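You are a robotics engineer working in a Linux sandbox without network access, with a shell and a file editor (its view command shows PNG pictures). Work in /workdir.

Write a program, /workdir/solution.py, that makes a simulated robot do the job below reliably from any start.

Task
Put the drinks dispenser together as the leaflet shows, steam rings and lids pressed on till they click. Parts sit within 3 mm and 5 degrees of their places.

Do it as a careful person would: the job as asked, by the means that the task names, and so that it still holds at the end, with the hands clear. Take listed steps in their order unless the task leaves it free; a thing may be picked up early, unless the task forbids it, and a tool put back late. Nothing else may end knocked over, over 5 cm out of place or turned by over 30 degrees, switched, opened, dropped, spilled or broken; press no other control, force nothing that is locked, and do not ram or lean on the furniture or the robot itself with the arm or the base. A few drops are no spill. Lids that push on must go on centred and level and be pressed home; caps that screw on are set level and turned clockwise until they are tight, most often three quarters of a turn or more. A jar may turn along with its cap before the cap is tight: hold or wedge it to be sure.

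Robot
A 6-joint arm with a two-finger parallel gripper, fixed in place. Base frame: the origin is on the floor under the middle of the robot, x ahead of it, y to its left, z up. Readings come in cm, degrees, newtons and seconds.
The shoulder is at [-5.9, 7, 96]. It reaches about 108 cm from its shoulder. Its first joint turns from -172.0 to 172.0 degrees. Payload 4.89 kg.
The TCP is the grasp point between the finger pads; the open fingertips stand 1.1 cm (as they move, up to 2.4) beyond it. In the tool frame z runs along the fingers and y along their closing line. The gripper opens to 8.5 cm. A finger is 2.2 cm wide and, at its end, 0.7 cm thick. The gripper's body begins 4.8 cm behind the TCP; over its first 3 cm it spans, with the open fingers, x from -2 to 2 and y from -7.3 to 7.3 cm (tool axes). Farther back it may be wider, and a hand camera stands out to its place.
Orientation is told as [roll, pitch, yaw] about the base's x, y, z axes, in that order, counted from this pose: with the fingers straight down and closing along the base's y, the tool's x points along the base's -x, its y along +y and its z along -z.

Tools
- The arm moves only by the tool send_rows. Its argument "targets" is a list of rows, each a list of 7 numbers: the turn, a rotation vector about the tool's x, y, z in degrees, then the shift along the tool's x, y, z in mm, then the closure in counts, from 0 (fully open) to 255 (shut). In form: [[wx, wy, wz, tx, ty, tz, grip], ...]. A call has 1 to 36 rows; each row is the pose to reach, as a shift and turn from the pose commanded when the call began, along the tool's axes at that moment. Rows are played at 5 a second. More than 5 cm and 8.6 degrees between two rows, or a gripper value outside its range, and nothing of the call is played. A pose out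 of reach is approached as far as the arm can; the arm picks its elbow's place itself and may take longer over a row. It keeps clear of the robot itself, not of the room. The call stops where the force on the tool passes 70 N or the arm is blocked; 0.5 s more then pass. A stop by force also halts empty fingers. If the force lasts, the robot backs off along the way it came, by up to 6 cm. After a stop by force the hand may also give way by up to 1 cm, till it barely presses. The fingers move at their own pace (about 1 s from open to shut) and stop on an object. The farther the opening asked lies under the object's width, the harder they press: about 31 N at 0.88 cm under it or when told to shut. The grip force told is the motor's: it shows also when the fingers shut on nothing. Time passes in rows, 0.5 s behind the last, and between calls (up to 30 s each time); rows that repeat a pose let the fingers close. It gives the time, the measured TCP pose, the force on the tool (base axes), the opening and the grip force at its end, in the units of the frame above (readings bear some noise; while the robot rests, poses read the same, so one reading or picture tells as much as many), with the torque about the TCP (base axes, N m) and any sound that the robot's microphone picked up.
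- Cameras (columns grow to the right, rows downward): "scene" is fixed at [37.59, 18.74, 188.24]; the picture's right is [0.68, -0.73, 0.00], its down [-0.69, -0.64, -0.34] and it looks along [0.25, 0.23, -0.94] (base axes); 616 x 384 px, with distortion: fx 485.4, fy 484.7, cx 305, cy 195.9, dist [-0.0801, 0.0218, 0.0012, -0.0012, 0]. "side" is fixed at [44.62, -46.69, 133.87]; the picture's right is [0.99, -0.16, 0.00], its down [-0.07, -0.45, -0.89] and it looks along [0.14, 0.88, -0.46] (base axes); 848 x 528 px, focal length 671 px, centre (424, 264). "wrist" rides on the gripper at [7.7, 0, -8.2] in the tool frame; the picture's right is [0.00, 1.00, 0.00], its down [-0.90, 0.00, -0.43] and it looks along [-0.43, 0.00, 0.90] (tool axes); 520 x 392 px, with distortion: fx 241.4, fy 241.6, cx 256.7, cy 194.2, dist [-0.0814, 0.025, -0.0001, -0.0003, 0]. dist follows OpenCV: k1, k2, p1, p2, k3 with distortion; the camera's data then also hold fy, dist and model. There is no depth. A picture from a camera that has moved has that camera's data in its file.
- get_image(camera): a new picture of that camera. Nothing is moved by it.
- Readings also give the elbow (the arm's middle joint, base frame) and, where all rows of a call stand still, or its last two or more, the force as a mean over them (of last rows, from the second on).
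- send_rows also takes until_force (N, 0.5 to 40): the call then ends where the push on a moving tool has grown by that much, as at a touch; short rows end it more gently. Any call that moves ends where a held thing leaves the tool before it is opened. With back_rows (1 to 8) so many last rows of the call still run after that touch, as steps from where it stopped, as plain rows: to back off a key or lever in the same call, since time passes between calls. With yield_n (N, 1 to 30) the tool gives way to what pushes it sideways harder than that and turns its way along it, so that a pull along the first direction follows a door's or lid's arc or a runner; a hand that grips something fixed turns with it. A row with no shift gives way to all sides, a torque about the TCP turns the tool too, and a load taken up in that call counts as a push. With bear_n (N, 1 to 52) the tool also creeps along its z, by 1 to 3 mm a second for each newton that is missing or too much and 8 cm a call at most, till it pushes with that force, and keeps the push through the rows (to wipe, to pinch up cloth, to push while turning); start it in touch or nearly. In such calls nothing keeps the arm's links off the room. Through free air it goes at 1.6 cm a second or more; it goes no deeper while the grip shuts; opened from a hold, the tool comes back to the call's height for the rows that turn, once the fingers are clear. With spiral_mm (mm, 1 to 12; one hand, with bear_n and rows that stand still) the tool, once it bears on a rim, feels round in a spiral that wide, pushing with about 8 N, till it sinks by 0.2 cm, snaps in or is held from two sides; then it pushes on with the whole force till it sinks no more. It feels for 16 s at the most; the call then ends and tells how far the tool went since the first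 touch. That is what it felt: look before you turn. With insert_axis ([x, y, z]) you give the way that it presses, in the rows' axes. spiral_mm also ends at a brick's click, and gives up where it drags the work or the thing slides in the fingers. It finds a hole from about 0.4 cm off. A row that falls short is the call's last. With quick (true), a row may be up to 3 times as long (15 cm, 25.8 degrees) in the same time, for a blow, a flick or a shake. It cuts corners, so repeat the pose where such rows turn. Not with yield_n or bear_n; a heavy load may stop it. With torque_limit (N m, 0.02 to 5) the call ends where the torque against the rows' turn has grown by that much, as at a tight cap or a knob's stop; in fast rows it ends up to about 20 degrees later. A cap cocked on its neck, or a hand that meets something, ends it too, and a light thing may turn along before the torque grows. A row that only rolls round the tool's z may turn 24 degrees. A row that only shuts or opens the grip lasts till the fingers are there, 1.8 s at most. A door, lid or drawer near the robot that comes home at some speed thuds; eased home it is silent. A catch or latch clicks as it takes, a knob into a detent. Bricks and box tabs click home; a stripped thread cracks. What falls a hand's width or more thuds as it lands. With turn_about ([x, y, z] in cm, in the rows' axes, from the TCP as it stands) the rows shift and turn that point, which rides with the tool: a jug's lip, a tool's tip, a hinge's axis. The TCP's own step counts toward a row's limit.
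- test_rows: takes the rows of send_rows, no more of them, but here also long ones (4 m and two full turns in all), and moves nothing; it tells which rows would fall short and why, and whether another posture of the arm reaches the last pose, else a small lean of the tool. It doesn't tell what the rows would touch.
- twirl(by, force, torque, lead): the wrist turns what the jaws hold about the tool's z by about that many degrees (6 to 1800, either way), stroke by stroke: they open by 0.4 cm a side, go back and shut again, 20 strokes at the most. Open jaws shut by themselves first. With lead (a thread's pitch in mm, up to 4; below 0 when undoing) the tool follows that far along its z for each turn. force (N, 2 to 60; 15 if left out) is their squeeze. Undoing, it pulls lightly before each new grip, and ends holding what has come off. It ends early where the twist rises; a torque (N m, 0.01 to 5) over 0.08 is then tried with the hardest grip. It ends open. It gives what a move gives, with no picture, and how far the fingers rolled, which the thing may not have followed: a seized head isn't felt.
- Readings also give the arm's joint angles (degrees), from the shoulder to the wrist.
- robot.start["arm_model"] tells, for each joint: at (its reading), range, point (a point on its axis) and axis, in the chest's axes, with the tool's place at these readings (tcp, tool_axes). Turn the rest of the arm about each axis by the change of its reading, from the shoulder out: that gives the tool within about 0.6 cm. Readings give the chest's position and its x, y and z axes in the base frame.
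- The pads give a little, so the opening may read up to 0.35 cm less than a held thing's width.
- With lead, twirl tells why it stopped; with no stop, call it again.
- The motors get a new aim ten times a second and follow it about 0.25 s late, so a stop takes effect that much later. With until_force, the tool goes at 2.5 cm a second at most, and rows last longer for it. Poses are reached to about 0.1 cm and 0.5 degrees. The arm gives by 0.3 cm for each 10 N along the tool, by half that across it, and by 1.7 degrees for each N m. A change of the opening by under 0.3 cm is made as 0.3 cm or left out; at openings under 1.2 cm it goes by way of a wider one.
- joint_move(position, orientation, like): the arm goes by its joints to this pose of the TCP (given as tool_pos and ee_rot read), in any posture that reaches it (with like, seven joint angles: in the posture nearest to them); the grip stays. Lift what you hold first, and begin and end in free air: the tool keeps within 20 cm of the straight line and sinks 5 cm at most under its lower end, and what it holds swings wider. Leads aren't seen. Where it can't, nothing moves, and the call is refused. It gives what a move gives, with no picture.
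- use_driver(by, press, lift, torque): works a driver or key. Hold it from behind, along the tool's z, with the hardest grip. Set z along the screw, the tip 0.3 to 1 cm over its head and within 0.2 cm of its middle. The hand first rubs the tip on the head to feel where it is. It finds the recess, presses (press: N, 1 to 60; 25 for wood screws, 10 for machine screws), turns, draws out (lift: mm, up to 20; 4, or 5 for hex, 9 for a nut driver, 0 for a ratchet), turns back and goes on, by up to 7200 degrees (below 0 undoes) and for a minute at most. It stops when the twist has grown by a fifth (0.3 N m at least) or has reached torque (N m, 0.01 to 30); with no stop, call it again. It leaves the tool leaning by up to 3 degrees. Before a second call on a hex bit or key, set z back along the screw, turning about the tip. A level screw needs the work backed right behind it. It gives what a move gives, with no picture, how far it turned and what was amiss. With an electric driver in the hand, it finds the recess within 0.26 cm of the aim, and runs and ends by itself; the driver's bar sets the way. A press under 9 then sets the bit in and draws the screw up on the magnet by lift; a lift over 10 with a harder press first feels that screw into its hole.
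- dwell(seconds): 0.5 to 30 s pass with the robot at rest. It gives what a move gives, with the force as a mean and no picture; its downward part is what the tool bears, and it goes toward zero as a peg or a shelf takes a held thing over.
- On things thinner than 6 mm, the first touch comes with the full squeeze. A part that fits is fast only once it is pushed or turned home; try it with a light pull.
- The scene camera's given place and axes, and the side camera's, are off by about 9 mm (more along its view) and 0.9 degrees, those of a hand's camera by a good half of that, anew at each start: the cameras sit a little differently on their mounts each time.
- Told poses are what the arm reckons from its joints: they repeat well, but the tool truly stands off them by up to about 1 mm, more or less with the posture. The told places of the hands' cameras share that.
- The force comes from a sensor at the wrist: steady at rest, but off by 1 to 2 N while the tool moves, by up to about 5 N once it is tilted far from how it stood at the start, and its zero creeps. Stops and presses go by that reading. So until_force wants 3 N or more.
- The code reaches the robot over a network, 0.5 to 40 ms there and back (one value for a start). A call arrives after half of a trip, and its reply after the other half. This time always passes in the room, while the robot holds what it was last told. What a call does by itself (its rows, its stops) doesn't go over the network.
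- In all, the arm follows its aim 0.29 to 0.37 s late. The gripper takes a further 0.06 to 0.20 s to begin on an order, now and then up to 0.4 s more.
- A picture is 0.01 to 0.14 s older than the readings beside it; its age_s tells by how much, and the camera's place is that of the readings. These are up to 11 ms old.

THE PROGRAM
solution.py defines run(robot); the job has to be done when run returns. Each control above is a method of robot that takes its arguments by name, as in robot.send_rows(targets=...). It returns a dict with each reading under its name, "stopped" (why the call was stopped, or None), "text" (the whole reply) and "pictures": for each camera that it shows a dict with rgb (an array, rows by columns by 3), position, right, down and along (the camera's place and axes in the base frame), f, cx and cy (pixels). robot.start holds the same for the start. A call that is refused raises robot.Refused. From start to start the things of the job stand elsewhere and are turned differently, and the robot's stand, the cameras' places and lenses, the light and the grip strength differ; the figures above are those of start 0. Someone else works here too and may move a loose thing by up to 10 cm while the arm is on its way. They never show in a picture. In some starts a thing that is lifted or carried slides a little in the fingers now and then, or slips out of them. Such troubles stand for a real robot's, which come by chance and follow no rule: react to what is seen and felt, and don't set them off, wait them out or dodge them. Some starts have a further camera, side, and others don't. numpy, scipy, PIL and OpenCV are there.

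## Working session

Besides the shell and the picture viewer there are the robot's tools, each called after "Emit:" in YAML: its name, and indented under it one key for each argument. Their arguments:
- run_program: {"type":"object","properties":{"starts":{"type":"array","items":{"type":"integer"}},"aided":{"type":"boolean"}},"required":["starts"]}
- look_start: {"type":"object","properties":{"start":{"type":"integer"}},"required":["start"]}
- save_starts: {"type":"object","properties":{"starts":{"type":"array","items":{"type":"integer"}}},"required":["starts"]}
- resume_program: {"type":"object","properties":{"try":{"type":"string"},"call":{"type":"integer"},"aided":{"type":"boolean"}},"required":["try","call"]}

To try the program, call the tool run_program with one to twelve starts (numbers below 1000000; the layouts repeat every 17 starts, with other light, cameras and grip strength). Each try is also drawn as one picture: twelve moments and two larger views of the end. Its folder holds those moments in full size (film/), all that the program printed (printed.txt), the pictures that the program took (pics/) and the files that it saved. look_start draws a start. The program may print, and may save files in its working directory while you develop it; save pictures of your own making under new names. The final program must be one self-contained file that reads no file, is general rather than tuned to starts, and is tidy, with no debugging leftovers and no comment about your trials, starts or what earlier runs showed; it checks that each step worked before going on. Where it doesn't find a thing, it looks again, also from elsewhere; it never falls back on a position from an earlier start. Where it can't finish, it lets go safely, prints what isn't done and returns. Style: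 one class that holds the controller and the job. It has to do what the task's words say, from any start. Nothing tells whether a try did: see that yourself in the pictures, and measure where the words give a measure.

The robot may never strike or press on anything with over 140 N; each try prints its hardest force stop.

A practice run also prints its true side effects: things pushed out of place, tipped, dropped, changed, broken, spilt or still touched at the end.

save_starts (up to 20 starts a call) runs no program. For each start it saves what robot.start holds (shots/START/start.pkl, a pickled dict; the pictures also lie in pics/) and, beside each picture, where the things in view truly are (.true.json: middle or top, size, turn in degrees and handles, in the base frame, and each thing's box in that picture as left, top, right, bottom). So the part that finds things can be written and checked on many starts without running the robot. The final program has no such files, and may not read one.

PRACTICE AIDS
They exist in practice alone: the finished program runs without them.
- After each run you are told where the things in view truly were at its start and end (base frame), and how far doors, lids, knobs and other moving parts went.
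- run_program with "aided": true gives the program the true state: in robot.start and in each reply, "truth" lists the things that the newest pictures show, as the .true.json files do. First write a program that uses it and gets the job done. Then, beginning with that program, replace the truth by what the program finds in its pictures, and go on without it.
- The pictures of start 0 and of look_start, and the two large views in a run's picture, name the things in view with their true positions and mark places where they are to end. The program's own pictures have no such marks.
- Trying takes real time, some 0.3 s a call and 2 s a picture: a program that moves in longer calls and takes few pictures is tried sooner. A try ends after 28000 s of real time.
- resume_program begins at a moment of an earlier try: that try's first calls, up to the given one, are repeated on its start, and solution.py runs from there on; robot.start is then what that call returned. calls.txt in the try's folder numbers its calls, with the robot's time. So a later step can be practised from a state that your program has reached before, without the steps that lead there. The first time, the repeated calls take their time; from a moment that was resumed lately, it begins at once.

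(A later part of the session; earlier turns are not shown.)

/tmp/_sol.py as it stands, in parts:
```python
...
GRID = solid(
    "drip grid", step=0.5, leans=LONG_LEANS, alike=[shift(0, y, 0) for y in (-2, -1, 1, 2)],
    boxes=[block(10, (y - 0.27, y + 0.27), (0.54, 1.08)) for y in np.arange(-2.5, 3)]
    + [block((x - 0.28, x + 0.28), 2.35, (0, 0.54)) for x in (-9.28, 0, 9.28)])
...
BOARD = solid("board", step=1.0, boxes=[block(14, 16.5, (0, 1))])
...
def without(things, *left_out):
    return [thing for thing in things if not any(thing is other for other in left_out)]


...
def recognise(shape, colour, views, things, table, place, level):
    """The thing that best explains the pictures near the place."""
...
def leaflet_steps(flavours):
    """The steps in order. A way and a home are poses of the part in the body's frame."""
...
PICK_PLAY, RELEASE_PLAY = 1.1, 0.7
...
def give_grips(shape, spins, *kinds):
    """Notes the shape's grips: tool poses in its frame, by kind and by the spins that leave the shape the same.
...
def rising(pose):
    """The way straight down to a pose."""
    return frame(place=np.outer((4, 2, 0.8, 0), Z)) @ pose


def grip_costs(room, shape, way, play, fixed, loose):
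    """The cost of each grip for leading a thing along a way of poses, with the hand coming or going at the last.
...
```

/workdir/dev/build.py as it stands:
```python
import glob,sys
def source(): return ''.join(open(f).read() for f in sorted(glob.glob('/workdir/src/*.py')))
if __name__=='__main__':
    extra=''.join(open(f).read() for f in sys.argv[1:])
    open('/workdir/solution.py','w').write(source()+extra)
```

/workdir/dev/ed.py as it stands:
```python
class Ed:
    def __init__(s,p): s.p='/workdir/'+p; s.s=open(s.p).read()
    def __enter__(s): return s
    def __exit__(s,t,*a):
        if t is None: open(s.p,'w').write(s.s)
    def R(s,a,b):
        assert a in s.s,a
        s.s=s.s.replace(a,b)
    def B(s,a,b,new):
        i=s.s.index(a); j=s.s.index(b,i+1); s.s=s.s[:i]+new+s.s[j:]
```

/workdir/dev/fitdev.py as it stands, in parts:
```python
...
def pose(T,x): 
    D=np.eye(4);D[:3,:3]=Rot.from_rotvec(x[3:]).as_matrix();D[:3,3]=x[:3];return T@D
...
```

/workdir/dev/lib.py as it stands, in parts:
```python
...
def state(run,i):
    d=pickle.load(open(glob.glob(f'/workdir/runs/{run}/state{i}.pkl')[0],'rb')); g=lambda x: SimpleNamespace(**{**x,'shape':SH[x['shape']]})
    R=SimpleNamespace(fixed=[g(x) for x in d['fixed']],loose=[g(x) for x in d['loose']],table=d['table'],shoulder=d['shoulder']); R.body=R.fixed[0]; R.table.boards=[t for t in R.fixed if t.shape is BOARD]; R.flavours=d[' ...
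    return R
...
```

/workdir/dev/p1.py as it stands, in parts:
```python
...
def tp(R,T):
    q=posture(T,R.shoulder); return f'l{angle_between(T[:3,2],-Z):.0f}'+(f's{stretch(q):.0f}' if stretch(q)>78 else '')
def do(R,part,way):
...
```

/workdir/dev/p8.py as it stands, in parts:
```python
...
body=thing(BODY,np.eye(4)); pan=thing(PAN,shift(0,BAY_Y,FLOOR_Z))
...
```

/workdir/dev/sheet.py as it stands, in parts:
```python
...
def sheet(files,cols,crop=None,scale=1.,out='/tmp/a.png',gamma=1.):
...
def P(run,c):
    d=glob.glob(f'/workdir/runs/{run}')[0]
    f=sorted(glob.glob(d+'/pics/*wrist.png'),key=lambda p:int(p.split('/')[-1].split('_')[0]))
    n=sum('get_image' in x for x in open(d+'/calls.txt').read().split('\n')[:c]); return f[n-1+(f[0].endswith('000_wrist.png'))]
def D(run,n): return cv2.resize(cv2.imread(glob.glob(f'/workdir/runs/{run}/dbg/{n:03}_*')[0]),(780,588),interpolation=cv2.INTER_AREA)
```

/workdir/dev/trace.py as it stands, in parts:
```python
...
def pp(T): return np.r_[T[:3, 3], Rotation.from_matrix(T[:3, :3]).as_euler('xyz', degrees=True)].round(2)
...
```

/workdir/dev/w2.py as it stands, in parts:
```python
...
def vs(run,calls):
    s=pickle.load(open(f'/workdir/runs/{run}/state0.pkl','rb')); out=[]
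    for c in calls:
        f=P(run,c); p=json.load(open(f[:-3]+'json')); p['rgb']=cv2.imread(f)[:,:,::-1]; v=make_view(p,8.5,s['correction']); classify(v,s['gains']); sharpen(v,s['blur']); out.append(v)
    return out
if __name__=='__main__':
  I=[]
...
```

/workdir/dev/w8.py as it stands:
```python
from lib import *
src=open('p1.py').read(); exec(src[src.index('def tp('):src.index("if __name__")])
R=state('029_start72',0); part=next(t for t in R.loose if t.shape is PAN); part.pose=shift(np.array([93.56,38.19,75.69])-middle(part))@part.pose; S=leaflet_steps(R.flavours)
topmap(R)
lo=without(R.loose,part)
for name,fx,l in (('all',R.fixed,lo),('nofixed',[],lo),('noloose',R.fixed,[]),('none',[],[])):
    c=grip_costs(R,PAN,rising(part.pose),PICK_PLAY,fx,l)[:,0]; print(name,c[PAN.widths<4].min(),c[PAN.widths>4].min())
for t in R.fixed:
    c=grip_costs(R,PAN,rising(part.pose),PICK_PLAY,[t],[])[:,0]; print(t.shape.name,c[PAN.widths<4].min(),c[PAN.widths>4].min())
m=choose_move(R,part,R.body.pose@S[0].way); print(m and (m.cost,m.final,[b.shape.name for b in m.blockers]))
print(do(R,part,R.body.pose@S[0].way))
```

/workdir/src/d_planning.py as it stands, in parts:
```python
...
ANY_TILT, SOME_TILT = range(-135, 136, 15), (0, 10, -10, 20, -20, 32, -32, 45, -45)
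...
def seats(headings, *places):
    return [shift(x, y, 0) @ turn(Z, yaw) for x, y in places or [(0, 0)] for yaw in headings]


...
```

```bash
cd /workdir/dev && cat > /tmp/e4.py <<'EOF'
from ed import Ed
with Ed('src/d_planning.py') as e:
    e.R('''           (5.6, seats((0, 180), (4, 0), (-4, 0)''','''           (4.65, seats((0, 180), (0, -4.85)), (0.45,), SOME_TILT, 2),
           (5.6, seats((0, 180), (4, 0), (-4, 0)''')
EOF
PYTHONPATH=. python /tmp/e4.py && python w8.py | tail -2; cd .. ; sed -n 1,200p runs/029_start70/log.txt | sed -n '/step 1/,$p' | head -60 | cut -c1-200; ls runs/029_start70/dbg | tail -12
```

```text
(np.float64(13.066665468320998), np.False_, [])
13(l20s79>l20)P81;2
 186.5 c98 == step 1 drip grid real272
 192.2 c102  refit grid v2 m0.79 e21.8 g0.79 flat [-0.03  0.02  0.  ] true[ 0.12 -0.1  -0.03] 
 192.2 c102  located grid m0.79 [80.68 30.6  75.54] tilt0 true[ 0.12 -0.1  -0.04]
 192.2 c102 grasp grid grey final=False cost16.5 w5.6 lean0 phi0 st69
 201.9 c106  refit grid v1 m0.66 e11.9 g0.66 flat [ 0.08 -0.01  0.  ] true[ 0.04 -0.08 -0.04] #11
 206.8 c108  steady 0.06/0.10 -> 0.08/0.14
 208.2 c109  width 5.59
 215.9 c112  steady 0.07/0.22 -> 0.09/0.28
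 215.9 c113  body 1 [ 0.02  0.02 -0.01  0.02] m0.58 e5.8
 215.9 c113  hold grid m0.57 w5.59 [ 0.    0.05 -0.02] [ 0.01 -0.09  0.29] true[0.07 0.01 0.03] was[0.03 0.03 0.04] body[ 0.07 -0.05 -0.01] #12
 220.9 c115  feel short 0.15 [ 0.04 -0.11 -0.1 ]
 224.3 c117 == step 1 drip grid real314
 231.3 c122  refit grid v2 m0.72 e17.5 g0.72 flat [-0.07  0.08  0.  ] true[ 0.11 -0.   -0.08] 
 231.3 c122  located grid m0.72 [67.79 46.5  86.28] tilt0 true[ 0.11 -0.   -0.08]
 231.3 c122 grasp grid grey final=True cost7.3 w5.6 lean52 phi52 st43
 240.2 c125  refit grid v1 m0.73 e14.1 g0.73 flat [0.08 0.01 0.  ] true[ 0.03 -0.01 -0.08] #13
 246.6 c128  width 5.59
 248.5 c130 DROP grid 5 [71.85, 37.27, 82.43] False
 251.3 c130 !! the part slipped out
 267.6 c139  body 4 [ 0.    0.01 -0.01 -0.08] m0.75 e30.9
 267.6 c139  refit pan v4 m0.51 e4.2 g0.51 tilt1 [0.04 0.01 0.04] true[ 0.09 -0.14  0.03] 
 267.6 c139 look_over 1 1
 273.6 c143  refit grid v2 m0.71 e18.0 g0.71 tilt0 [ 0.04 -0.03  0.22] true[-0.44 -0.72 -0.11] 
 273.6 c143  located grid m0.77 [76.43 43.62 76.81] tilt0 true[ 0.07 -0.02 -0.11]
 273.6 c143 == step 1 drip grid real371
 279.8 c147  refit grid v2 m0.80 e21.6 g0.80 tilt0 [ 0.01  0.07 -0.09] true[ 0.06 -0.09 -0.02] 
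 279.8 c147  located grid m0.80 [76.44 43.69 76.72] tilt0 true[ 0.06 -0.09 -0.02]
 279.8 c147 grasp grid grey final=True cost9.6 w5.6 lean52 phi52 st51
 290.6 c151  refit grid v1 m0.72 e13.5 g0.72 tilt0 [ 0.08 -0.04  0.03] true[-0.02 -0.05 -0.05] #14
 297.2 c154  width 5.59
 301.9 c158  body 1 [ 0.01 -0.01  0.    0.08] m0.12 e-1.4
 301.9 c158  hold grid m0.66 w5.59 [ 0.05  0.07 -0.01] [-0.27 -0.1   0.44] true[-0.01  0.01 -0.02] was[ 0.07 -0.02  0.02] body[ 0.07 -0.06  0.04] #15
 301.9 c158  seat [ 0.02  0.05 -0.47]
 301.9 c159 DROP grid 7 [71.49, 43.45, 79.13] False
 304.7 c159 !! the part slipped out
 304.7 c159 look_over 1 1
 325.7 c164  refit grid v2 m0.28 e1.0 g0.29 tilt2 [-0.04  0.02  0.16] true[ 1.13 -1.22 -0.78] #17
 325.7 c164  located grid m0.66 [77.09 48.52 76.01] tilt10 true[ 0.01 -0.02 -0.01]
 325.7 c164 == step 1 drip grid real433
 332.4 c168  refit grid v2 m0.79 e12.5 g0.79 tilt10 [ 0.02 -0.   -0.03] true[-0.01 -0.02  0.01] 
 332.4 c168  located grid m0.79 [77.11 48.52 75.99] tilt10 true[-0.01 -0.02  0.01]
 332.4 c168 !! no grip on the part
 346.4 c176  body 4 [-0.15  0.26 -0.01 -1.46] m0.74 e30.6
 346.4 c176  refit pan v4 m0.32 e0.6 g0.32 tilt5 [ 0.18 -0.31  0.07] true[-0.02  0.11  0.2 ] 
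 346.4 c176 look_over 1 1
 346.4 c176 == step 1 drip grid real454
 352.9 c180  refit grid v2 m0.72 e11.1 g0.72 tilt10 [ 0.    0.02 -0.02] true[-0.01 -0.04  0.03] 
 352.9 c180  located grid m0.72 [77.11 48.54 75.97] tilt10 true[-0.01 -0.04  0.03]
 352.9 c180 !! no grip on the part
 367.2 c188  body 4 [-0.    0.   -0.01 -0.09] m0.73 e30.3
 367.2 c188  refit pan v4 m0.36 e1.0 g0.36 tilt5 [ 0.14 -0.3   0.1 ] true[0.03 0.1  0.18] 
 367.2 c188 look_over 1 1
 367.2 c188 == step 1 drip grid real476
 373.7 c192  refit grid v2 m0.70 e10.7 g0.70 tilt10 [ 0.   -0.02  0.  ] true[-0.02 -0.02  0.03] 
 373.7 c192  located grid m0.70 [77.12 48.52 75.97] tilt10 true[-0.02 -0.02  0.03]
 373.7 c192 !! no grip on the part
 388.0 c200  body 4 [-0.02 -0.   -0.01 -0.01] m0.74 e30.7
 388.0 c200  refit pan v4 m0.32 e0.6 g0.34 tilt4 [ 0.35 -0.37  0.01] true[-0.16  0.18  0.27] 
 388.0 c200 look_over 1 1
 388.0 c200 == step 1 drip grid real500
006_refit_pan.jpg
007_hold_pan.jpg
008_refit_pan.jpg
009_refit_pan.jpg
010_refit_pan.jpg
011_refit_grid.jpg
012_hold_grid.jpg
013_refit_grid.jpg
014_refit_grid.jpg
015_hold_grid.jpg
016_refit_grid.jpg
017_refit_grid.jpg
```

```bash
cd /workdir/dev && python - <<'EOF'
from sheet import *
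run='029_start70'
sheet([P(run,c) for c in (162,164,166,168)]+[D(run,15),D(run,17)],3,gamma=.7)
EOF
grep -n "c159\|c160\|c161" ../runs/029_start70/log.txt | cut -c1-200; sed -n 155,165p ../runs/029_start70/calls.txt
```

```text
67: 301.9 c159 DROP grid 7 [71.49, 43.45, 79.13] False
68: 304.7 c159 !! the part slipped out
69: 304.7 c159 look_over 1 1
155 299.1 s send_rows
156 300.8 s send_rows
157 301.9 s send_rows
158 301.9 s get_image
159 304.7 s send_rows
160 318.4 s send_rows
161 320.0 s send_rows
162 320.0 s get_image
163 325.7 s send_rows
164 325.7 s get_image
165 328.7 s send_rows
```

View /tmp/a.png

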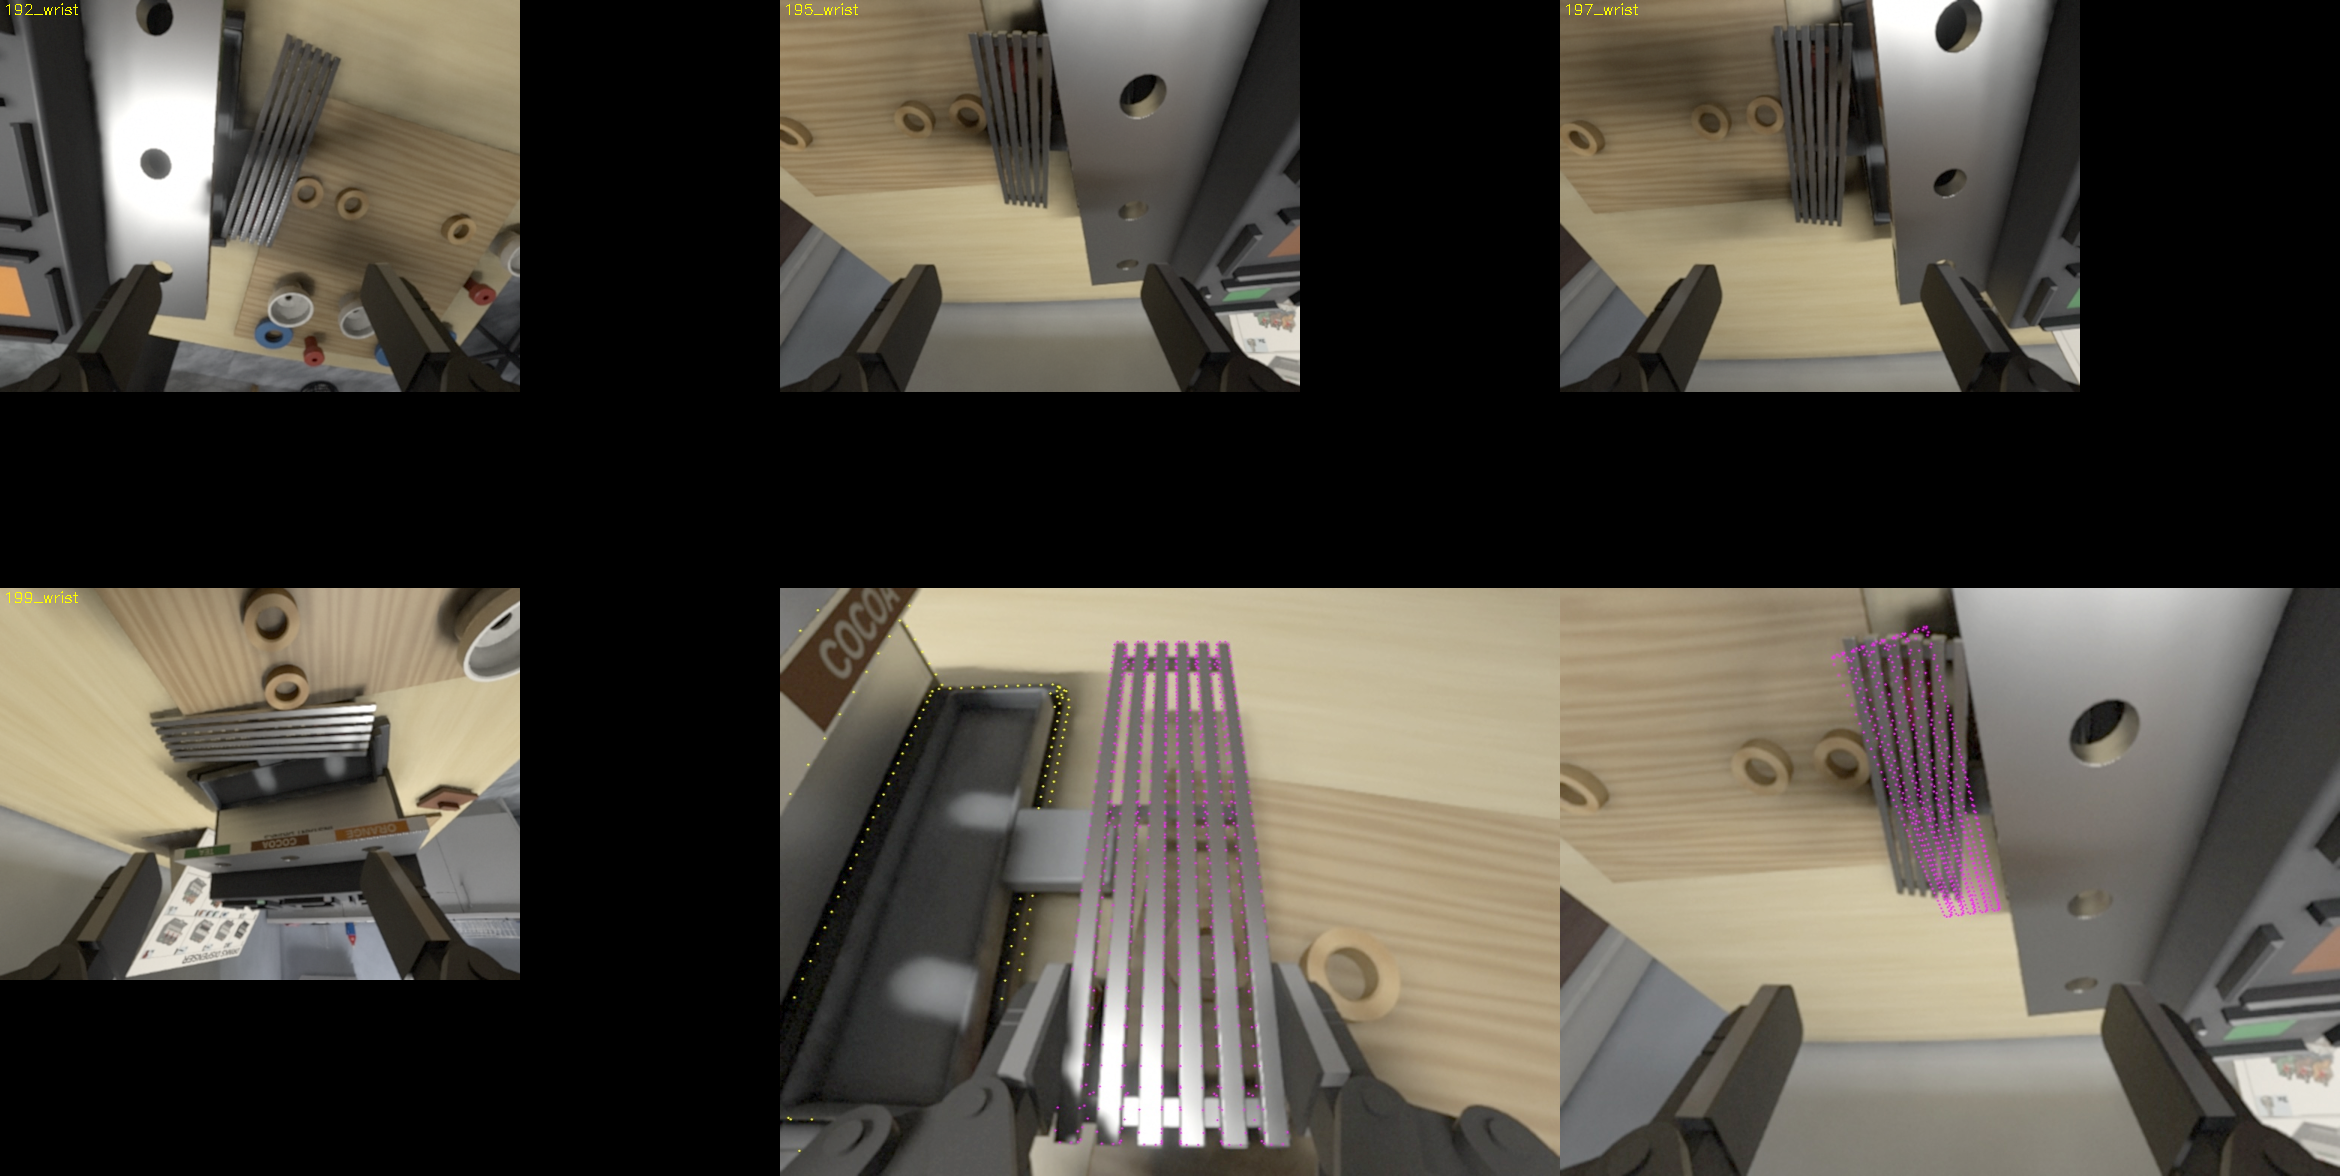

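```bash
cd /workdir/dev && cat > w9.py <<'EOF'
from w2 import *
src=open('p1.py').read(); exec(src[src.index('def tp('):src.index("if __name__")])
run='029_start70'; R=state(run,1); V=vs(run,(162,164,166,168)); g=next(t for t in R.loose if t.shape is GRID); O=[t for t in R.fixed+R.loose if t.shape not in (BOARD,GRID)]
s=recognise(GRID,'grey',V,O,R.table,np.array([77.1,48.5,76.]),75); print(s.match,pp(s.pose)); g.pose=s.pose; S=leaflet_steps(R.flavours); lo=without(R.loose,g)
give_grips(GRID, 2, (5.6, seats([0], (6.8, 0), (7.8, 0)), (-0.55,), (52, 57, 62), 0),
           (5.6, seats([0], (0, 0), (3, 0), (-3, 0)), (0.2,), SOME_TILT, 0.5),(5.6, seats([0], *((x,0) for x in (0,3,-3,6,-6,8,-8))), (0.55,), SOME_TILT, 3))
c=grip_costs(R,GRID,rising(g.pose),PICK_PLAY,R.fixed,lo).min(1)
for k in np.flatnonzero(np.isfinite(c)): print(k,round(c[k],1),pp(GRID.grips[k,0]))
print(do(R,g,R.body.pose@S[1].way))
EOF
python w9.py
```

```text
0.5922483817537576 [76.94 48.22 75.06 -1.78  1.91 40.77]
FAILpick
```

```bash
cd /workdir && echo '{"stop":20,"errors":30,"keep":1,"verbose":0,"drop":0}' > dev/cfg.json && python dev/build.py dev/trace.py && df -h /workdir | tail -1 && du -sh runs
```

```text
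/dev/vda        252G  7.4G   74G  10% /
5.8G	runs
```

Emit:
run_program:
  starts: [66,72,74,75,76,77,78,79,80,81,82]
  aided: true

```text
start 66: the program ran to its end; ended at 1205 s after 630 calls; force stops 0; side effects: none; picture: runs/030_start66/film.png
truly, at the start (base frame, cm): drinks dispenser body middle [69.6, 61.1, 81.9], turned 153.0 degrees; drip pan middle [92.5, 40.9, 75.7], turned -45.0 degrees; drip grid middle [84.3, 34.1, 75.5], turned -45.0 degrees; red nozzle middle [81.2, 46.5, 76.6], turned -45.0 degrees; mixing funnel middle [73.1, 35.6, 76.7], turned -45.0 degrees; orange canister middle [55.2, 75.7, 78.3], turned -45.0 degrees; powder stirrer middle [30.5, 87.3, 76.8], turned -12.0 degrees; red nozzle middle [84.9, 42.8, 76.6], turned -45.0 degrees; mixing funnel middle [79.5, 29.3, 76.7], turned -45.0 degrees; cocoa canister middle [48.8, 82.0, 78.3], turned -45.0 degrees; powder stirrer middle [40.9, 74.1, 77.8], turned -45.0 degrees; red nozzle middle [100.5, 28.1, 75.6], turned 141.0 degrees; mixing funnel middle [94.7, 21.8, 75.7], turned 87.0 degrees; tea canister middle [42.4, 88.4, 78.3], turned -45.0 degrees; powder stirrer middle [36.8, 59.3, 77.8], turned -121.0 degrees; steam ring middle [68.3, 30.8, 75.7], turned -45.0 degrees
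truly, at the end (base frame, cm): drinks dispenser body middle [62.9, 55.4, 81.9], turned -117.0 degrees; drip pan middle [56.6, 58.7, 75.9], turned -117.0 degrees; drip grid middle [58.6, 57.7, 76.5], turned -117.0 degrees; red nozzle middle [62.4, 64.4, 85.1], turned -28.0 degrees; mixing funnel middle [62.4, 64.4, 87.4], turned -73.0 degrees; orange canister middle [67.5, 61.9, 92.3], turned -117.0 degrees; powder stirrer middle [63.0, 46.7, 92.2], turned -27.0 degrees; red nozzle middle [59.0, 57.5, 85.1], turned -22.0 degrees; mixing funnel middle [58.9, 57.4, 87.4], turned 12.0 degrees; cocoa canister middle [64.0, 55.0, 92.3], turned -117.0 degrees; powder stirrer middle [70.0, 60.7, 92.2], turned -28.0 degrees; red nozzle middle [55.4, 50.4, 85.1], turned 168.0 degrees; mixing funnel middle [55.4, 50.4, 87.4], turned 92.0 degrees; tea canister middle [60.5, 48.0, 92.3], turned -117.0 degrees; powder stirrer middle [66.5, 53.7, 92.2], turned -107.0 degrees; steam ring middle [62.4, 64.4, 89.2], turned -14.0 degrees
The dispenser is assembled.
t1206 real903 cpu63 rss269 0:no hold on the part; 10:slipped out

start 72: the program ran to its end; ended at 1977 s after 980 calls; force stops 0; side effects: none; picture: runs/030_start72/film.png
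truly, at the start (base frame, cm): drinks dispenser body middle [61.7, 53.6, 81.9], turned -133.0 degrees; drip pan middle [92.5, 40.9, 75.7], turned -45.0 degrees; drip grid middle [84.3, 34.1, 75.5], turned -45.0 degrees; red nozzle middle [72.2, 47.3, 75.2], turned -133.0 degrees; mixing funnel middle [73.1, 35.6, 76.7], turned -45.0 degrees; orange canister middle [55.2, 75.0, 78.3], turned -45.0 degrees; powder stirrer middle [24.8, 85.6, 75.3], turned -119.0 degrees; red nozzle middle [104.8, 30.2, 75.2], turned -99.0 degrees; mixing funnel middle [79.5, 29.3, 76.7], turned -45.0 degrees; cocoa canister middle [48.8, 81.3, 78.3], turned -45.0 degrees; powder stirrer middle [38.5, 72.1, 77.8], turned -139.0 degrees; red nozzle middle [97.6, 24.2, 75.6], turned 90.0 degrees; mixing funnel middle [85.8, 22.9, 76.7], turned -45.0 degrees; tea canister middle [45.2, 93.7, 78.3], turned -150.0 degrees; powder stirrer middle [47.3, 67.1, 77.8], turned -45.0 degrees; steam ring middle [68.3, 30.8, 75.7], turned -45.0 degrees
truly, at the end (base frame, cm): drinks dispenser body middle [64.2, 53.9, 81.9], turned -117.0 degrees; drip pan middle [57.9, 57.2, 75.9], turned -117.0 degrees; drip grid middle [59.9, 56.3, 76.5], turned 63.0 degrees; mixing funnel middle [63.9, 63.0, 87.4], turned -128.0 degrees; orange canister middle [68.7, 60.4, 92.3], turned -117.0 degrees; powder stirrer middle [64.1, 45.2, 92.2], turned -26.0 degrees; red nozzle middle [56.8, 49.1, 85.1], turned 4.0 degrees; mixing funnel middle [60.2, 56.1, 87.4], turned 21.0 degrees; cocoa canister middle [65.2, 53.5, 92.3], turned -117.0 degrees; powder stirrer middle [67.6, 52.3, 92.2], turned 153.0 degrees; red nozzle middle [60.2, 56.1, 85.1], turned 116.0 degrees; mixing funnel middle [56.9, 49.0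, 87.4], turned -26.0 degrees; tea canister middle [61.6, 46.5, 92.3], turned -117.0 degrees; powder stirrer middle [71.2, 59.2, 92.2], turned -27.0 degrees; steam ring middle [63.9, 63.0, 89.2], turned -26.0 degrees; orange canister lid middle [71.2, 59.2, 96.3], turned 63.0 degrees
Not done: green lid
t1977 real1643 cpu256 rss267 2:slipped out; 2:didn't go in; 4:didn't go in; 11:slipped out; 12:slipped out; 19:slipped out; 19:no grip on the part; 19:no grip on the part; 19:no grip on the part; 19:no grip on the part; 19:no grip on the part; 19:no grip on the part; 19:no grip on the part; 19:no grip on the part; 19:no grip on the part; 19:no grip on the part; 19:no grip on the part; 19:no grip on the part; 19:no grip on the

start 74: the program ran to its end; ended at 1287 s after 636 calls; force stops 0; side effects: none; picture: runs/030_start74/film.png
truly, at the start (base frame, cm): drinks dispenser body middle [60.4, 48.6, 81.9], turned -152.0 degrees; drip pan middle [85.4, 33.8, 75.7], turned -45.0 degrees; drip grid middle [77.2, 27.0, 75.5], turned -45.0 degrees; red nozzle middle [74.1, 39.5, 76.6], turned -45.0 degrees; mixing funnel middle [66.0, 28.6, 76.7], turned -45.0 degrees; orange canister middle [48.1, 68.6, 78.3], turned -45.0 degrees; powder stirrer middle [21.9, 81.5, 76.8], turned 48.0 degrees; red nozzle middle [89.6, 16.3, 75.6], turned 38.0 degrees; mixing funnel middle [72.4, 22.2, 76.7], turned -45.0 degrees; cocoa canister middle [41.7, 75.0, 78.3], turned -45.0 degrees; powder stirrer middle [33.8, 67.0, 77.8], turned -45.0 degrees; red nozzle middle [95.5, 17.6, 75.6], turned -42.0 degrees; mixing funnel middle [78.8, 15.8, 76.7], turned -45.0 degrees; tea canister middle [35.4, 81.3, 78.3], turned -45.0 degrees; powder stirrer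 middle [42.6, 52.1, 76.8], turned 137.0 degrees; steam ring middle [61.1, 21.9, 75.7], turned 50.0 degrees
truly, at the end (base frame, cm): drinks dispenser body middle [57.4, 48.6, 81.9], turned -160.0 degrees; drip pan middle [54.9, 55.3, 75.9], turned -159.0 degrees; drip grid middle [55.6, 53.1, 76.5], turned 21.0 degrees; red nozzle middle [63.2, 55.5, 85.1], turned -31.0 degrees; mixing funnel middle [63.2, 55.5, 87.4], turned -21.0 degrees; orange canister middle [65.2, 50.2, 92.3], turned -160.0 degrees; powder stirrer middle [58.9, 44.9, 92.2], turned 20.0 degrees; red nozzle middle [55.8, 52.7, 85.1], turned 63.0 degrees; mixing funnel middle [55.8, 52.7, 87.4], turned -12.0 degrees; cocoa canister middle [57.8, 47.6, 92.3], turned -160.0 degrees; powder stirrer middle [66.1, 47.6, 92.2], turned -71.0 degrees; red nozzle middle [48.6, 50.1, 85.1], turned 110.0 degrees; mixing funnel middle [48.5, 50.2, 87.4], turned -11.0 degrees; tea canister middle [50.5, 44.8, 92.3], turned -160.0 degrees; powder stirrer middle [51.5, 42.1, 92.2], turned 110.0 degrees; steam ring middle [63.2, 55.5, 89.2], turned 80.0 degrees
The dispenser is assembled.
t1287 real1016 cpu87 rss270 0:no free way

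start 75: the program ran to its end; ended at 1198 s after 643 calls; force stops 0; side effects: none; picture: runs/030_start75/film.png
truly, at the start (base frame, cm): drinks dispenser body middle [58.5, 57.1, 81.9], turned -45.0 degrees; drip pan middle [85.4, 40.9, 75.7], turned -45.0 degrees; drip grid middle [77.2, 34.1, 75.5], turned -45.0 degrees; red nozzle middle [66.8, 45.8, 75.5], turned 150.0 degrees; mixing funnel middle [66.0, 35.6, 76.7], turned -45.0 degrees; orange canister middle [52.5, 76.9, 78.3], turned 130.0 degrees; powder stirrer middle [21.4, 88.1, 76.8], turned -114.0 degrees; red nozzle middle [88.7, 24.5, 75.6], turned 113.0 degrees; mixing funnel middle [72.4, 29.3, 76.7], turned -45.0 degrees; cocoa canister middle [41.7, 82.0, 78.3], turned -45.0 degrees; powder stirrer middle [33.8, 74.1, 77.8], turned -45.0 degrees; red nozzle middle [87.5, 33.1, 76.6], turned -45.0 degrees; mixing funnel middle [78.8, 22.9, 76.7], turned -45.0 degrees; tea canister middle [37.4, 90.6, 78.3], turned -36.0 degrees; powder stirrer middle [39.6, 55.2, 76.8], turned 44.0 degrees; steam ring middle [61.2, 30.8, 75.7], turned -45.0 degrees
truly, at the end (base frame, cm): drinks dispenser body middle [58.6, 57.1, 81.9], turned -45.0 degrees; drip pan middle [53.0, 51.6, 75.9], turned -45.0 degrees; drip grid middle [54.4, 52.9, 77.1], turned -45.0 degrees; red nozzle middle [49.9, 59.5, 85.1], turned 90.0 degrees; mixing funnel middle [49.9, 59.5, 87.4], turned -26.0 degrees; orange canister middle [53.8, 63.4, 92.3], turned -45.0 degrees; powder stirrer middle [66.7, 54.3, 92.2], turned 137.0 degrees; red nozzle middle [60.9, 48.5, 85.1], turned 127.0 degrees; mixing funnel middle [55.3, 53.8, 87.4], turned -18.0 degrees; cocoa canister middle [59.3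, 57.9, 92.3], turned -45.0 degrees; powder stirrer middle [61.2, 59.9, 92.2], turned -44.0 degrees; red nozzle middle [55.3, 53.8, 85.1], turned -24.0 degrees; mixing funnel middle [60.9, 48.6, 87.4], turned -27.0 degrees; tea canister middle [64.8, 52.4, 92.3], turned -45.0 degrees; powder stirrer middle [55.9, 65.4, 92.2], turned -45.0 degrees; steam ring middle [49.9, 59.5, 89.2], turned -20.0 degrees
The dispenser is assembled.
t1198 real947 cpu80 rss267 0:no hold on the part; 1:the body isn't where it was

start 76: the program ran to its end; ended at 983 s after 504 calls; force stops 0; side effects: none; picture: runs/030_start76/film.png
truly, at the start (base frame, cm): drinks dispenser body middle [60.4, 45.5, 81.9], turned -42.0 degrees; drip pan middle [86.3, 27.1, 75.7], turned -50.0 degrees; drip grid middle [77.6, 21.0, 75.5], turned -50.0 degrees; red nozzle middle [75.5, 33.7, 76.6], turned -50.0 degrees; mixing funnel middle [89.3, 8.1, 76.2], turned -145.0 degrees; orange canister middle [48.1, 61.5, 78.3], turned -45.0 degrees; powder stirrer middle [29.8, 74.9, 77.8], turned -52.0 degrees; red nozzle middle [78.9, 29.7, 76.6], turned -50.0 degrees; mixing funnel middle [72.4, 16.6, 76.7], turned -50.0 degrees; cocoa canister middle [41.7, 67.9, 78.3], turned -45.0 degrees; powder stirrer middle [33.8, 60.0, 77.8], turned -45.0 degrees; red nozzle middle [87.8, 19.2, 76.6], turned -50.0 degrees; mixing funnel middle [78.2, 9.7, 76.7], turned -50.0 degrees; tea canister middle [39.9, 79.2, 78.3], turned 156.0 degrees; powder stirrer middle [43.8, 51.9, 77.8], turned 40.0 degrees; steam ring middle [63.3, 18.4, 75.7], turned 147.0 degrees
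truly, at the end (base frame, cm): drinks dispenser body middle [60.4, 45.5, 81.9], turned -42.0 degrees; drip pan middle [55.6, 40.1, 75.9], turned -42.0 degrees; drip grid middle [57.2, 41.8, 76.5], turned -42.0 degrees; red nozzle middle [51.6, 47.4, 85.1], turned -33.0 degrees; mixing funnel middle [63.2, 37.1, 87.4], turned -76.0 degrees; orange canister middle [55.4, 51.5, 92.3], turned -42.0 degrees; powder stirrer middle [68.8, 43.2, 92.2], turned -133.0 degrees; red nozzle middle [57.5, 42.1, 85.1], turned -38.0 degrees; mixing funnel middle [51.5, 47.5, 87.4], turned -11.0 degrees; cocoa canister middle [61.2, 46.3, 92.3], turned -42.0 degrees; powder stirrer middle [63.0, 48.3, 92.2], turned -42.0 degrees; red nozzle middle [63.2, 37.0, 85.1], turned -26.0 degrees; mixing funnel middle [57.5, 42.1, 87.4], turned -16.0 degrees; tea canister middle [67.0, 41.1, 92.3], turned -42.0 degrees; powder stirrer middle [57.4, 53.6, 92.2], turned 48.0 degrees; steam ring middle [51.5, 47.5, 89.2], turned -175.0 degrees
The dispenser is assembled.
t983 real764 cpu58 rss280

start 77: the program ran to its end; ended at 1122 s after 583 calls; force stops 0; side effects: none; picture: runs/030_start77/film.png
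truly, at the start (base frame, cm): drinks dispenser body middle [58.2, 50.1, 81.9], turned -125.0 degrees; drip pan middle [87.9, 37.7, 75.7], turned -40.0 degrees; drip grid middle [80.4, 30.2, 75.5], turned -40.0 degrees; red nozzle middle [69.9, 43.2, 75.2], turned -51.0 degrees; mixing funnel middle [93.7, 21.2, 75.7], turned 67.0 degrees; orange canister middle [53.1, 75.5, 78.3], turned 135.0 degrees; powder stirrer middle [26.5, 82.9, 77.3], turned 158.0 degrees; red nozzle middle [80.1, 39.0, 76.6], turned -40.0 degrees; mixing funnel middle [76.1, 25.0, 76.7], turned -40.0 degrees; cocoa canister middle [45.3, 78.5, 78.3], turned -45.0 degrees; powder stirrer middle [37.3, 70.6, 77.8], turned -45.0 degrees; red nozzle middle [87.4, 14.8, 75.6], turned 171.0 degrees; mixing funnel middle [83.0, 19.2, 76.7], turned -40.0 degrees; tea canister middle [42.4, 90.9, 78.3], turned -144.0 degrees; powder stirrer middle [44.8, 64.5, 77.8], turned -14.0 degrees; steam ring middle [64.8, 25.5, 75.7], turned -40.0 degrees
truly, at the end (base frame, cm): drinks dispenser body middle [61.2, 53.1, 81.9], turned -117.0 degrees; drip pan middle [54.8, 56.3, 75.9], turned -117.0 degrees; drip grid middle [56.9, 55.3, 76.5], turned 63.0 degrees; red nozzle middle [60.9, 62.1, 85.1], turned 108.0 degrees; mixing funnel middle [53.6, 48.4, 87.4], turned 83.0 degrees; orange canister middle [65.8, 59.5, 92.3], turned -118.0 degrees; powder stirrer middle [64.7, 51.4, 92.2], turned 152.0 degrees; red nozzle middle [57.2, 55.2, 85.1], turned -39.0 degrees; mixing funnel middle [60.9, 62.1, 87.4], turned 14.0 degrees; cocoa canister middle [62.2, 52.6, 92.3], turned -117.0 degrees; powder stirrer middle [68.4, 58.3, 92.2], turned -27.0 degrees; red nozzle middle [53.6, 48.3, 85.1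], turned -150.0 degrees; mixing funnel middle [57.2, 55.3, 87.4], turned -14.0 degrees; tea canister middle [58.6, 45.6, 92.3], turned -117.0 degrees; steam ring middle [60.9, 62.1, 89.2], turned -8.0 degrees; orange canister lid middle [68.3, 58.2, 96.4], turned -118.0 degrees
The dispenser is assembled.
t1122 real906 cpu70 rss268

start 78: the program ran to its end; ended at 949 s after 504 calls; force stops 0; side effects: none; picture: runs/030_start78/film.png
truly, at the start (base frame, cm): drinks dispenser body middle [67.0, 49.7, 81.9], turned -47.0 degrees; drip pan middle [92.5, 33.8, 75.7], turned -45.0 degrees; drip grid middle [84.3, 27.0, 75.5], turned -45.0 degrees; red nozzle middle [81.2, 39.5, 76.6], turned -45.0 degrees; mixing funnel middle [73.1, 28.6, 76.7], turned -45.0 degrees; orange canister middle [55.2, 68.6, 78.3], turned -45.0 degrees; powder stirrer middle [34.5, 73.4, 77.8], turned -45.0 degrees; red nozzle middle [96.0, 15.4, 75.6], turned -56.0 degrees; mixing funnel middle [79.5, 22.2, 76.7], turned -45.0 degrees; cocoa canister middle [48.8, 75.0, 78.3], turned -45.0 degrees; powder stirrer middle [40.9, 67.0, 77.8], turned -45.0 degrees; red nozzle middle [72.2, 19.4, 76.6], turned 120.0 degrees; mixing funnel middle [85.8, 15.8, 76.7], turned -45.0 degrees; tea canister middle [45.8, 85.5, 78.3], turned -35.0 degrees; powder stirrer middle [42.9, 55.8, 77.8], turned 121.0 degrees; steam ring middle [82.8, 6.4, 75.4], turned 147.0 degrees
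truly, at the end (base frame, cm): drinks dispenser body middle [67.0, 49.7, 81.9], turned -47.0 degrees; drip pan middle [61.7, 44.8, 75.9], turned -47.0 degrees; drip grid middle [63.4, 46.3, 76.5], turned 133.0 degrees; red nozzle middle [58.3, 52.3, 85.1], turned -31.0 degrees; mixing funnel middle [58.2, 52.3, 87.4], turned -6.0 degrees; orange canister middle [62.6, 56.2, 92.3], turned -47.0 degrees; powder stirrer middle [75.2, 46.7, 92.2], turned -45.0 degrees; red nozzle middle [69.1, 40.8, 85.1], turned -42.0 degrees; mixing funnel middle [63.8, 46.6, 87.4], turned -58.0 degrees; cocoa canister middle [67.9, 50.5, 92.3], turned -47.0 degrees; powder stirrer middle [69.9, 52.5, 92.2], turned -48.0 degrees; red nozzle middle [63.8, 46.6, 85.1], turned 138.0 degrees; mixing funnel middle [69.0, 40.8, 87.4], turned -25.0 degrees; tea canister middle [73.2, 44.7, 92.3], turned -47.0 degrees; powder stirrer middle [64.6, 58.1, 92.2], turned 133.0 degrees; steam ring middle [63.8, 46.6, 89.2], turned -174.0 degrees
The dispenser is assembled.
t949 real803 cpu59 rss269 15:no hold on the part

start 79: the program ran to its end; ended at 1106 s after 601 calls; force stops 0; side effects: none; picture: runs/030_start79/film.png
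truly, at the start (base frame, cm): drinks dispenser body middle [69.5, -27.9, 81.9], turned -136.0 degrees; drip pan middle [52.3, -54.9, 75.7], turned -135.0 degrees; drip grid middle [45.5, -46.6, 75.5], turned -135.0 degrees; red nozzle middle [58.0, -43.6, 76.6], turned -135.0 degrees; mixing funnel middle [47.2, -35.5, 76.7], turned -135.0 degrees; orange canister middle [86.6, -16.1, 78.3], turned -136.0 degrees; powder stirrer middle [94.9, 7.5, 77.8], turned 112.0 degrees; red nozzle middle [54.3, -47.3, 76.6], turned -135.0 degrees; mixing funnel middle [40.8, -41.8, 76.7], turned -135.0 degrees; cocoa canister middle [93.1, -9.8, 78.3], turned -136.0 degrees; powder stirrer middle [85.4, -1.7, 77.8], turned -136.0 degrees; red nozzle middle [36.8, -46.7, 76.6], turned -76.0 degrees; mixing funnel middle [37.7, -62.4, 75.7], turned 80.0 degrees; tea canister middle [99.6, -3.6, 78.3], turned -136.0 degrees; powder stirrer middle [60.4, -13.9, 76.8], turned 167.0 degrees; steam ring middle [42.4, -30.6, 75.7], turned -135.0 degrees
truly, at the end (base frame, cm): drinks dispenser body middle [69.5, -27.9, 81.9], turned -136.0 degrees; drip pan middle [64.5, -22.7, 75.9], turned -137.0 degrees; drip grid middle [66.1, -24.3, 76.5], turned 43.0 degrees; red nozzle middle [72.1, -19.3, 85.1], turned -116.0 degrees; mixing funnel middle [72.0, -19.4, 87.4], turned -113.0 degrees; orange canister middle [76.0, -23.3, 92.3], turned -136.0 degrees; powder stirrer middle [66.6, -36.0, 92.2], turned 134.0 degrees; red nozzle middle [66.4, -24.5, 85.1], turned -111.0 degrees; mixing funnel middle [66.4, -24.4, 87.4], turned -110.0 degrees; cocoa canister middle [70.2, -28.7, 92.3], turned -136.0 degrees; powder stirrer middle [77.9, -25.4, 92.2], turned -137.0 degrees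; red nozzle middle [60.7, -30.0, 85.1], turned -46.0 degrees; mixing funnel middle [60.8, -30.0, 87.4], turned 136.0 degrees; tea canister middle [64.7, -34.0, 92.3], turned -136.0 degrees; powder stirrer middle [72.1, -30.8, 92.2], turned 134.0 degrees; steam ring middle [72.0, -19.4, 89.2], turned -110.0 degrees
The dispenser is assembled.
t1106 real882 cpu60 rss270 17:slipped out; 17:slipped out

start 80: the program ran to its end; ended at 1053 s after 553 calls; force stops 0; side effects: none; picture: runs/030_start80/film.png
truly, at the start (base frame, cm): drinks dispenser body middle [56.0, 46.2, 81.9], turned -46.0 degrees; drip pan middle [80.5, 28.8, 75.7], turned -44.0 degrees; drip grid middle [72.5, 21.8, 75.5], turned -44.0 degrees; red nozzle middle [69.1, 34.2, 76.6], turned -44.0 degrees; mixing funnel middle [61.3, 23.1, 76.7], turned -44.0 degrees; orange canister middle [44.5, 65.6, 78.3], turned -44.0 degrees; powder stirrer middle [17.6, 77.4, 76.8], turned 130.0 degrees; red nozzle middle [74.3, 11.8, 76.6], turned 8.0 degrees; mixing funnel middle [89.8, 15.8, 75.7], turned 9.0 degrees; cocoa canister middle [38.1, 72.0, 78.3], turned -44.0 degrees; powder stirrer middle [30.2, 64.0, 77.8], turned -44.0 degrees; red nozzle middle [88.0, 12.5, 75.2], turned 19.0 degrees; mixing funnel middle [74.8, 0.8, 75.7], turned 137.0 degrees; tea canister middle [31.6, 78.3, 78.3], turned -44.0 degrees; powder stirrer middle [36.6, 57.7, 77.8], turned -44.0 degrees; steam ring middle [56.6, 18.2, 75.7], turned -44.0 degrees
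truly, at the end (base frame, cm): drinks dispenser body middle [56.0, 46.2, 81.9], turned -46.0 degrees; drip pan middle [50.8, 41.2, 75.9], turned -46.0 degrees; drip grid middle [52.5, 42.7, 76.5], turned 134.0 degrees; red nozzle middle [47.3, 48.8, 85.1], turned -26.0 degrees; mixing funnel middle [47.3, 48.9, 87.4], turned -16.0 degrees; orange canister middle [51.4, 52.6, 92.3], turned -46.0 degrees; powder stirrer middle [64.1, 43.2, 92.2], turned 44.0 degrees; red nozzle middle [52.7, 43.0, 85.1], turned 36.0 degrees; mixing funnel middle [52.6, 43.0, 87.4], turned 64.0 degrees; cocoa canister middle [56.8, 46.9, 92.3], turned -46.0 degrees; powder stirrer middle [58.8, 48.8, 92.2], turned -46.0 degrees; red nozzle middle [58.1, 37.4, 85.1], turned 88.0 degrees; mixing funnel middle [58.2, 37.4, 87.4], turned -169.0 degrees; tea canister middle [62.1, 41.3, 92.3], turned -46.0 degrees; powder stirrer middle [53.4, 54.5, 92.2], turned -47.0 degrees; steam ring middle [47.3, 48.9, 89.2], turned -18.0 degrees
The dispenser is assembled.
t1052 real825 cpu64 rss268 1:the body isn't where it was

start 81: the program ran to its end; ended at 901 s after 472 calls; force stops 0; side effects: none; picture: runs/030_start81/film.png
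truly, at the start (base frame, cm): drinks dispenser body middle [66.1, 49.5, 81.9], turned -50.0 degrees; drip pan middle [92.5, 33.8, 75.7], turned -45.0 degrees; drip grid middle [84.3, 27.0, 75.5], turned -45.0 degrees; red nozzle middle [83.1, 43.1, 76.6], turned 54.0 degrees; mixing funnel middle [73.1, 28.6, 76.7], turned -45.0 degrees; orange canister middle [55.2, 68.6, 78.3], turned -45.0 degrees; powder stirrer middle [29.2, 80.0, 76.8], turned 150.0 degrees; red nozzle middle [90.8, 9.8, 75.6], turned 155.0 degrees; mixing funnel middle [79.5, 22.2, 76.7], turned -45.0 degrees; cocoa canister middle [48.8, 75.0, 78.3], turned -45.0 degrees; powder stirrer middle [40.9, 67.0, 77.8], turned -45.0 degrees; red nozzle middle [87.0, 6.3, 75.6], turned 156.0 degrees; mixing funnel middle [103.2, 23.5, 75.7], turned -125.0 degrees; tea canister middle [42.4, 81.3, 78.3], turned -45.0 degrees; powder stirrer middle [44.6, 61.0, 77.8], turned 72.0 degrees; steam ring middle [68.3, 23.8, 75.7], turned -45.0 degrees
truly, at the end (base frame, cm): drinks dispenser body middle [66.1, 49.5, 81.9], turned -50.0 degrees; drip pan middle [60.6, 44.8, 75.9], turned -50.0 degrees; drip grid middle [62.4, 46.2, 76.5], turned -50.0 degrees; red nozzle middle [57.5, 52.6, 85.1], turned 54.0 degrees; mixing funnel middle [57.5, 52.6, 87.4], turned -16.0 degrees; orange canister middle [61.9, 56.2, 92.3], turned -50.0 degrees; powder stirrer middle [74.0, 46.0, 92.2], turned 130.0 degrees; red nozzle middle [62.6, 46.7, 85.1], turned -176.0 degrees; mixing funnel middle [62.6, 46.8, 87.4], turned -26.0 degrees; cocoa canister middle [66.9, 50.2, 92.3], turned -50.0 degrees; powder stirrer middle [69.1, 52.0, 92.2], turned -49.0 degrees; red nozzle middle [67.6, 40.7, 85.1], turned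 177.0 degrees; mixing funnel middle [67.7, 40.8, 87.4], turned -109.0 degrees; tea canister middle [71.9, 44.2, 92.3], turned -50.0 degrees; powder stirrer middle [64.1, 58.0, 92.2], turned 40.0 degrees; steam ring middle [57.5, 52.6, 89.2], turned -15.0 degrees
The dispenser is assembled.
t901 real741 cpu54 rss268

start 82: the program ran to its end; ended at 905 s after 483 calls; force stops 0; side effects: none; picture: runs/030_start82/film.png
truly, at the start (base frame, cm): drinks dispenser body middle [57.6, 50.3, 81.9], turned -51.0 degrees; drip pan middle [81.9, 30.3, 75.7], turned -45.0 degrees; drip grid middle [73.7, 23.5, 75.5], turned -45.0 degrees; red nozzle middle [69.4, 38.7, 76.6], turned -120.0 degrees; mixing funnel middle [62.5, 25.0, 76.7], turned -45.0 degrees; orange canister middle [44.5, 65.1, 78.3], turned -45.0 degrees; powder stirrer middle [24.0, 80.0, 76.8], turned 141.0 degrees; red nozzle middle [89.8, 16.8, 75.6], turned -122.0 degrees; mixing funnel middle [68.9, 18.7, 76.7], turned -45.0 degrees; cocoa canister middle [38.2, 71.4, 78.3], turned -45.0 degrees; powder stirrer middle [28.2, 62.4, 77.8], turned -137.0 degrees; red nozzle middle [74.9, 11.1, 76.6], turned 48.0 degrees; mixing funnel middle [81.6, 8.6, 75.7], turned -107.0 degrees; tea canister middle [31.8, 77.8, 78.3], turned -45.0 degrees; powder stirrer middle [40.8, 36.8, 76.8], turned 64.0 degrees; steam ring middle [57.7, 20.2, 75.7], turned -45.0 degrees
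truly, at the end (base frame, cm): drinks dispenser body middle [57.6, 50.3, 81.9], turned -51.0 degrees; drip pan middle [52.1, 45.8, 75.9], turned -51.0 degrees; drip grid middle [53.8, 47.2, 76.5], turned -51.0 degrees; red nozzle middle [49.2, 53.6, 85.1], turned -106.0 degrees; mixing funnel middle [49.3, 53.5, 87.4], turned -16.0 degrees; orange canister middle [53.7, 57.1, 92.3], turned -51.0 degrees; powder stirrer middle [65.6, 46.6, 92.2], turned 129.0 degrees; red nozzle middle [59.0, 41.5, 85.1], turned -99.0 degrees; mixing funnel middle [54.2, 47.4, 87.4], turned -17.0 degrees; cocoa canister middle [58.5, 51.0, 92.3], turned -51.0 degrees; powder stirrer middle [60.6, 52.7, 92.2], turned -141.0 degrees; red nozzle middle [54.2, 47.5, 85.1], turned 82.0 degrees; mixing funnel middle [59.0, 41.5, 87.4], turned -50.0 degrees; tea canister middle [63.4, 44.9, 92.3], turned -51.0 degrees; powder stirrer middle [55.8, 58.8, 92.2], turned 38.0 degrees; steam ring middle [49.3, 53.5, 89.2], turned -6.0 degrees
The dispenser is assembled.
t905 real736 cpu57 rss264
```

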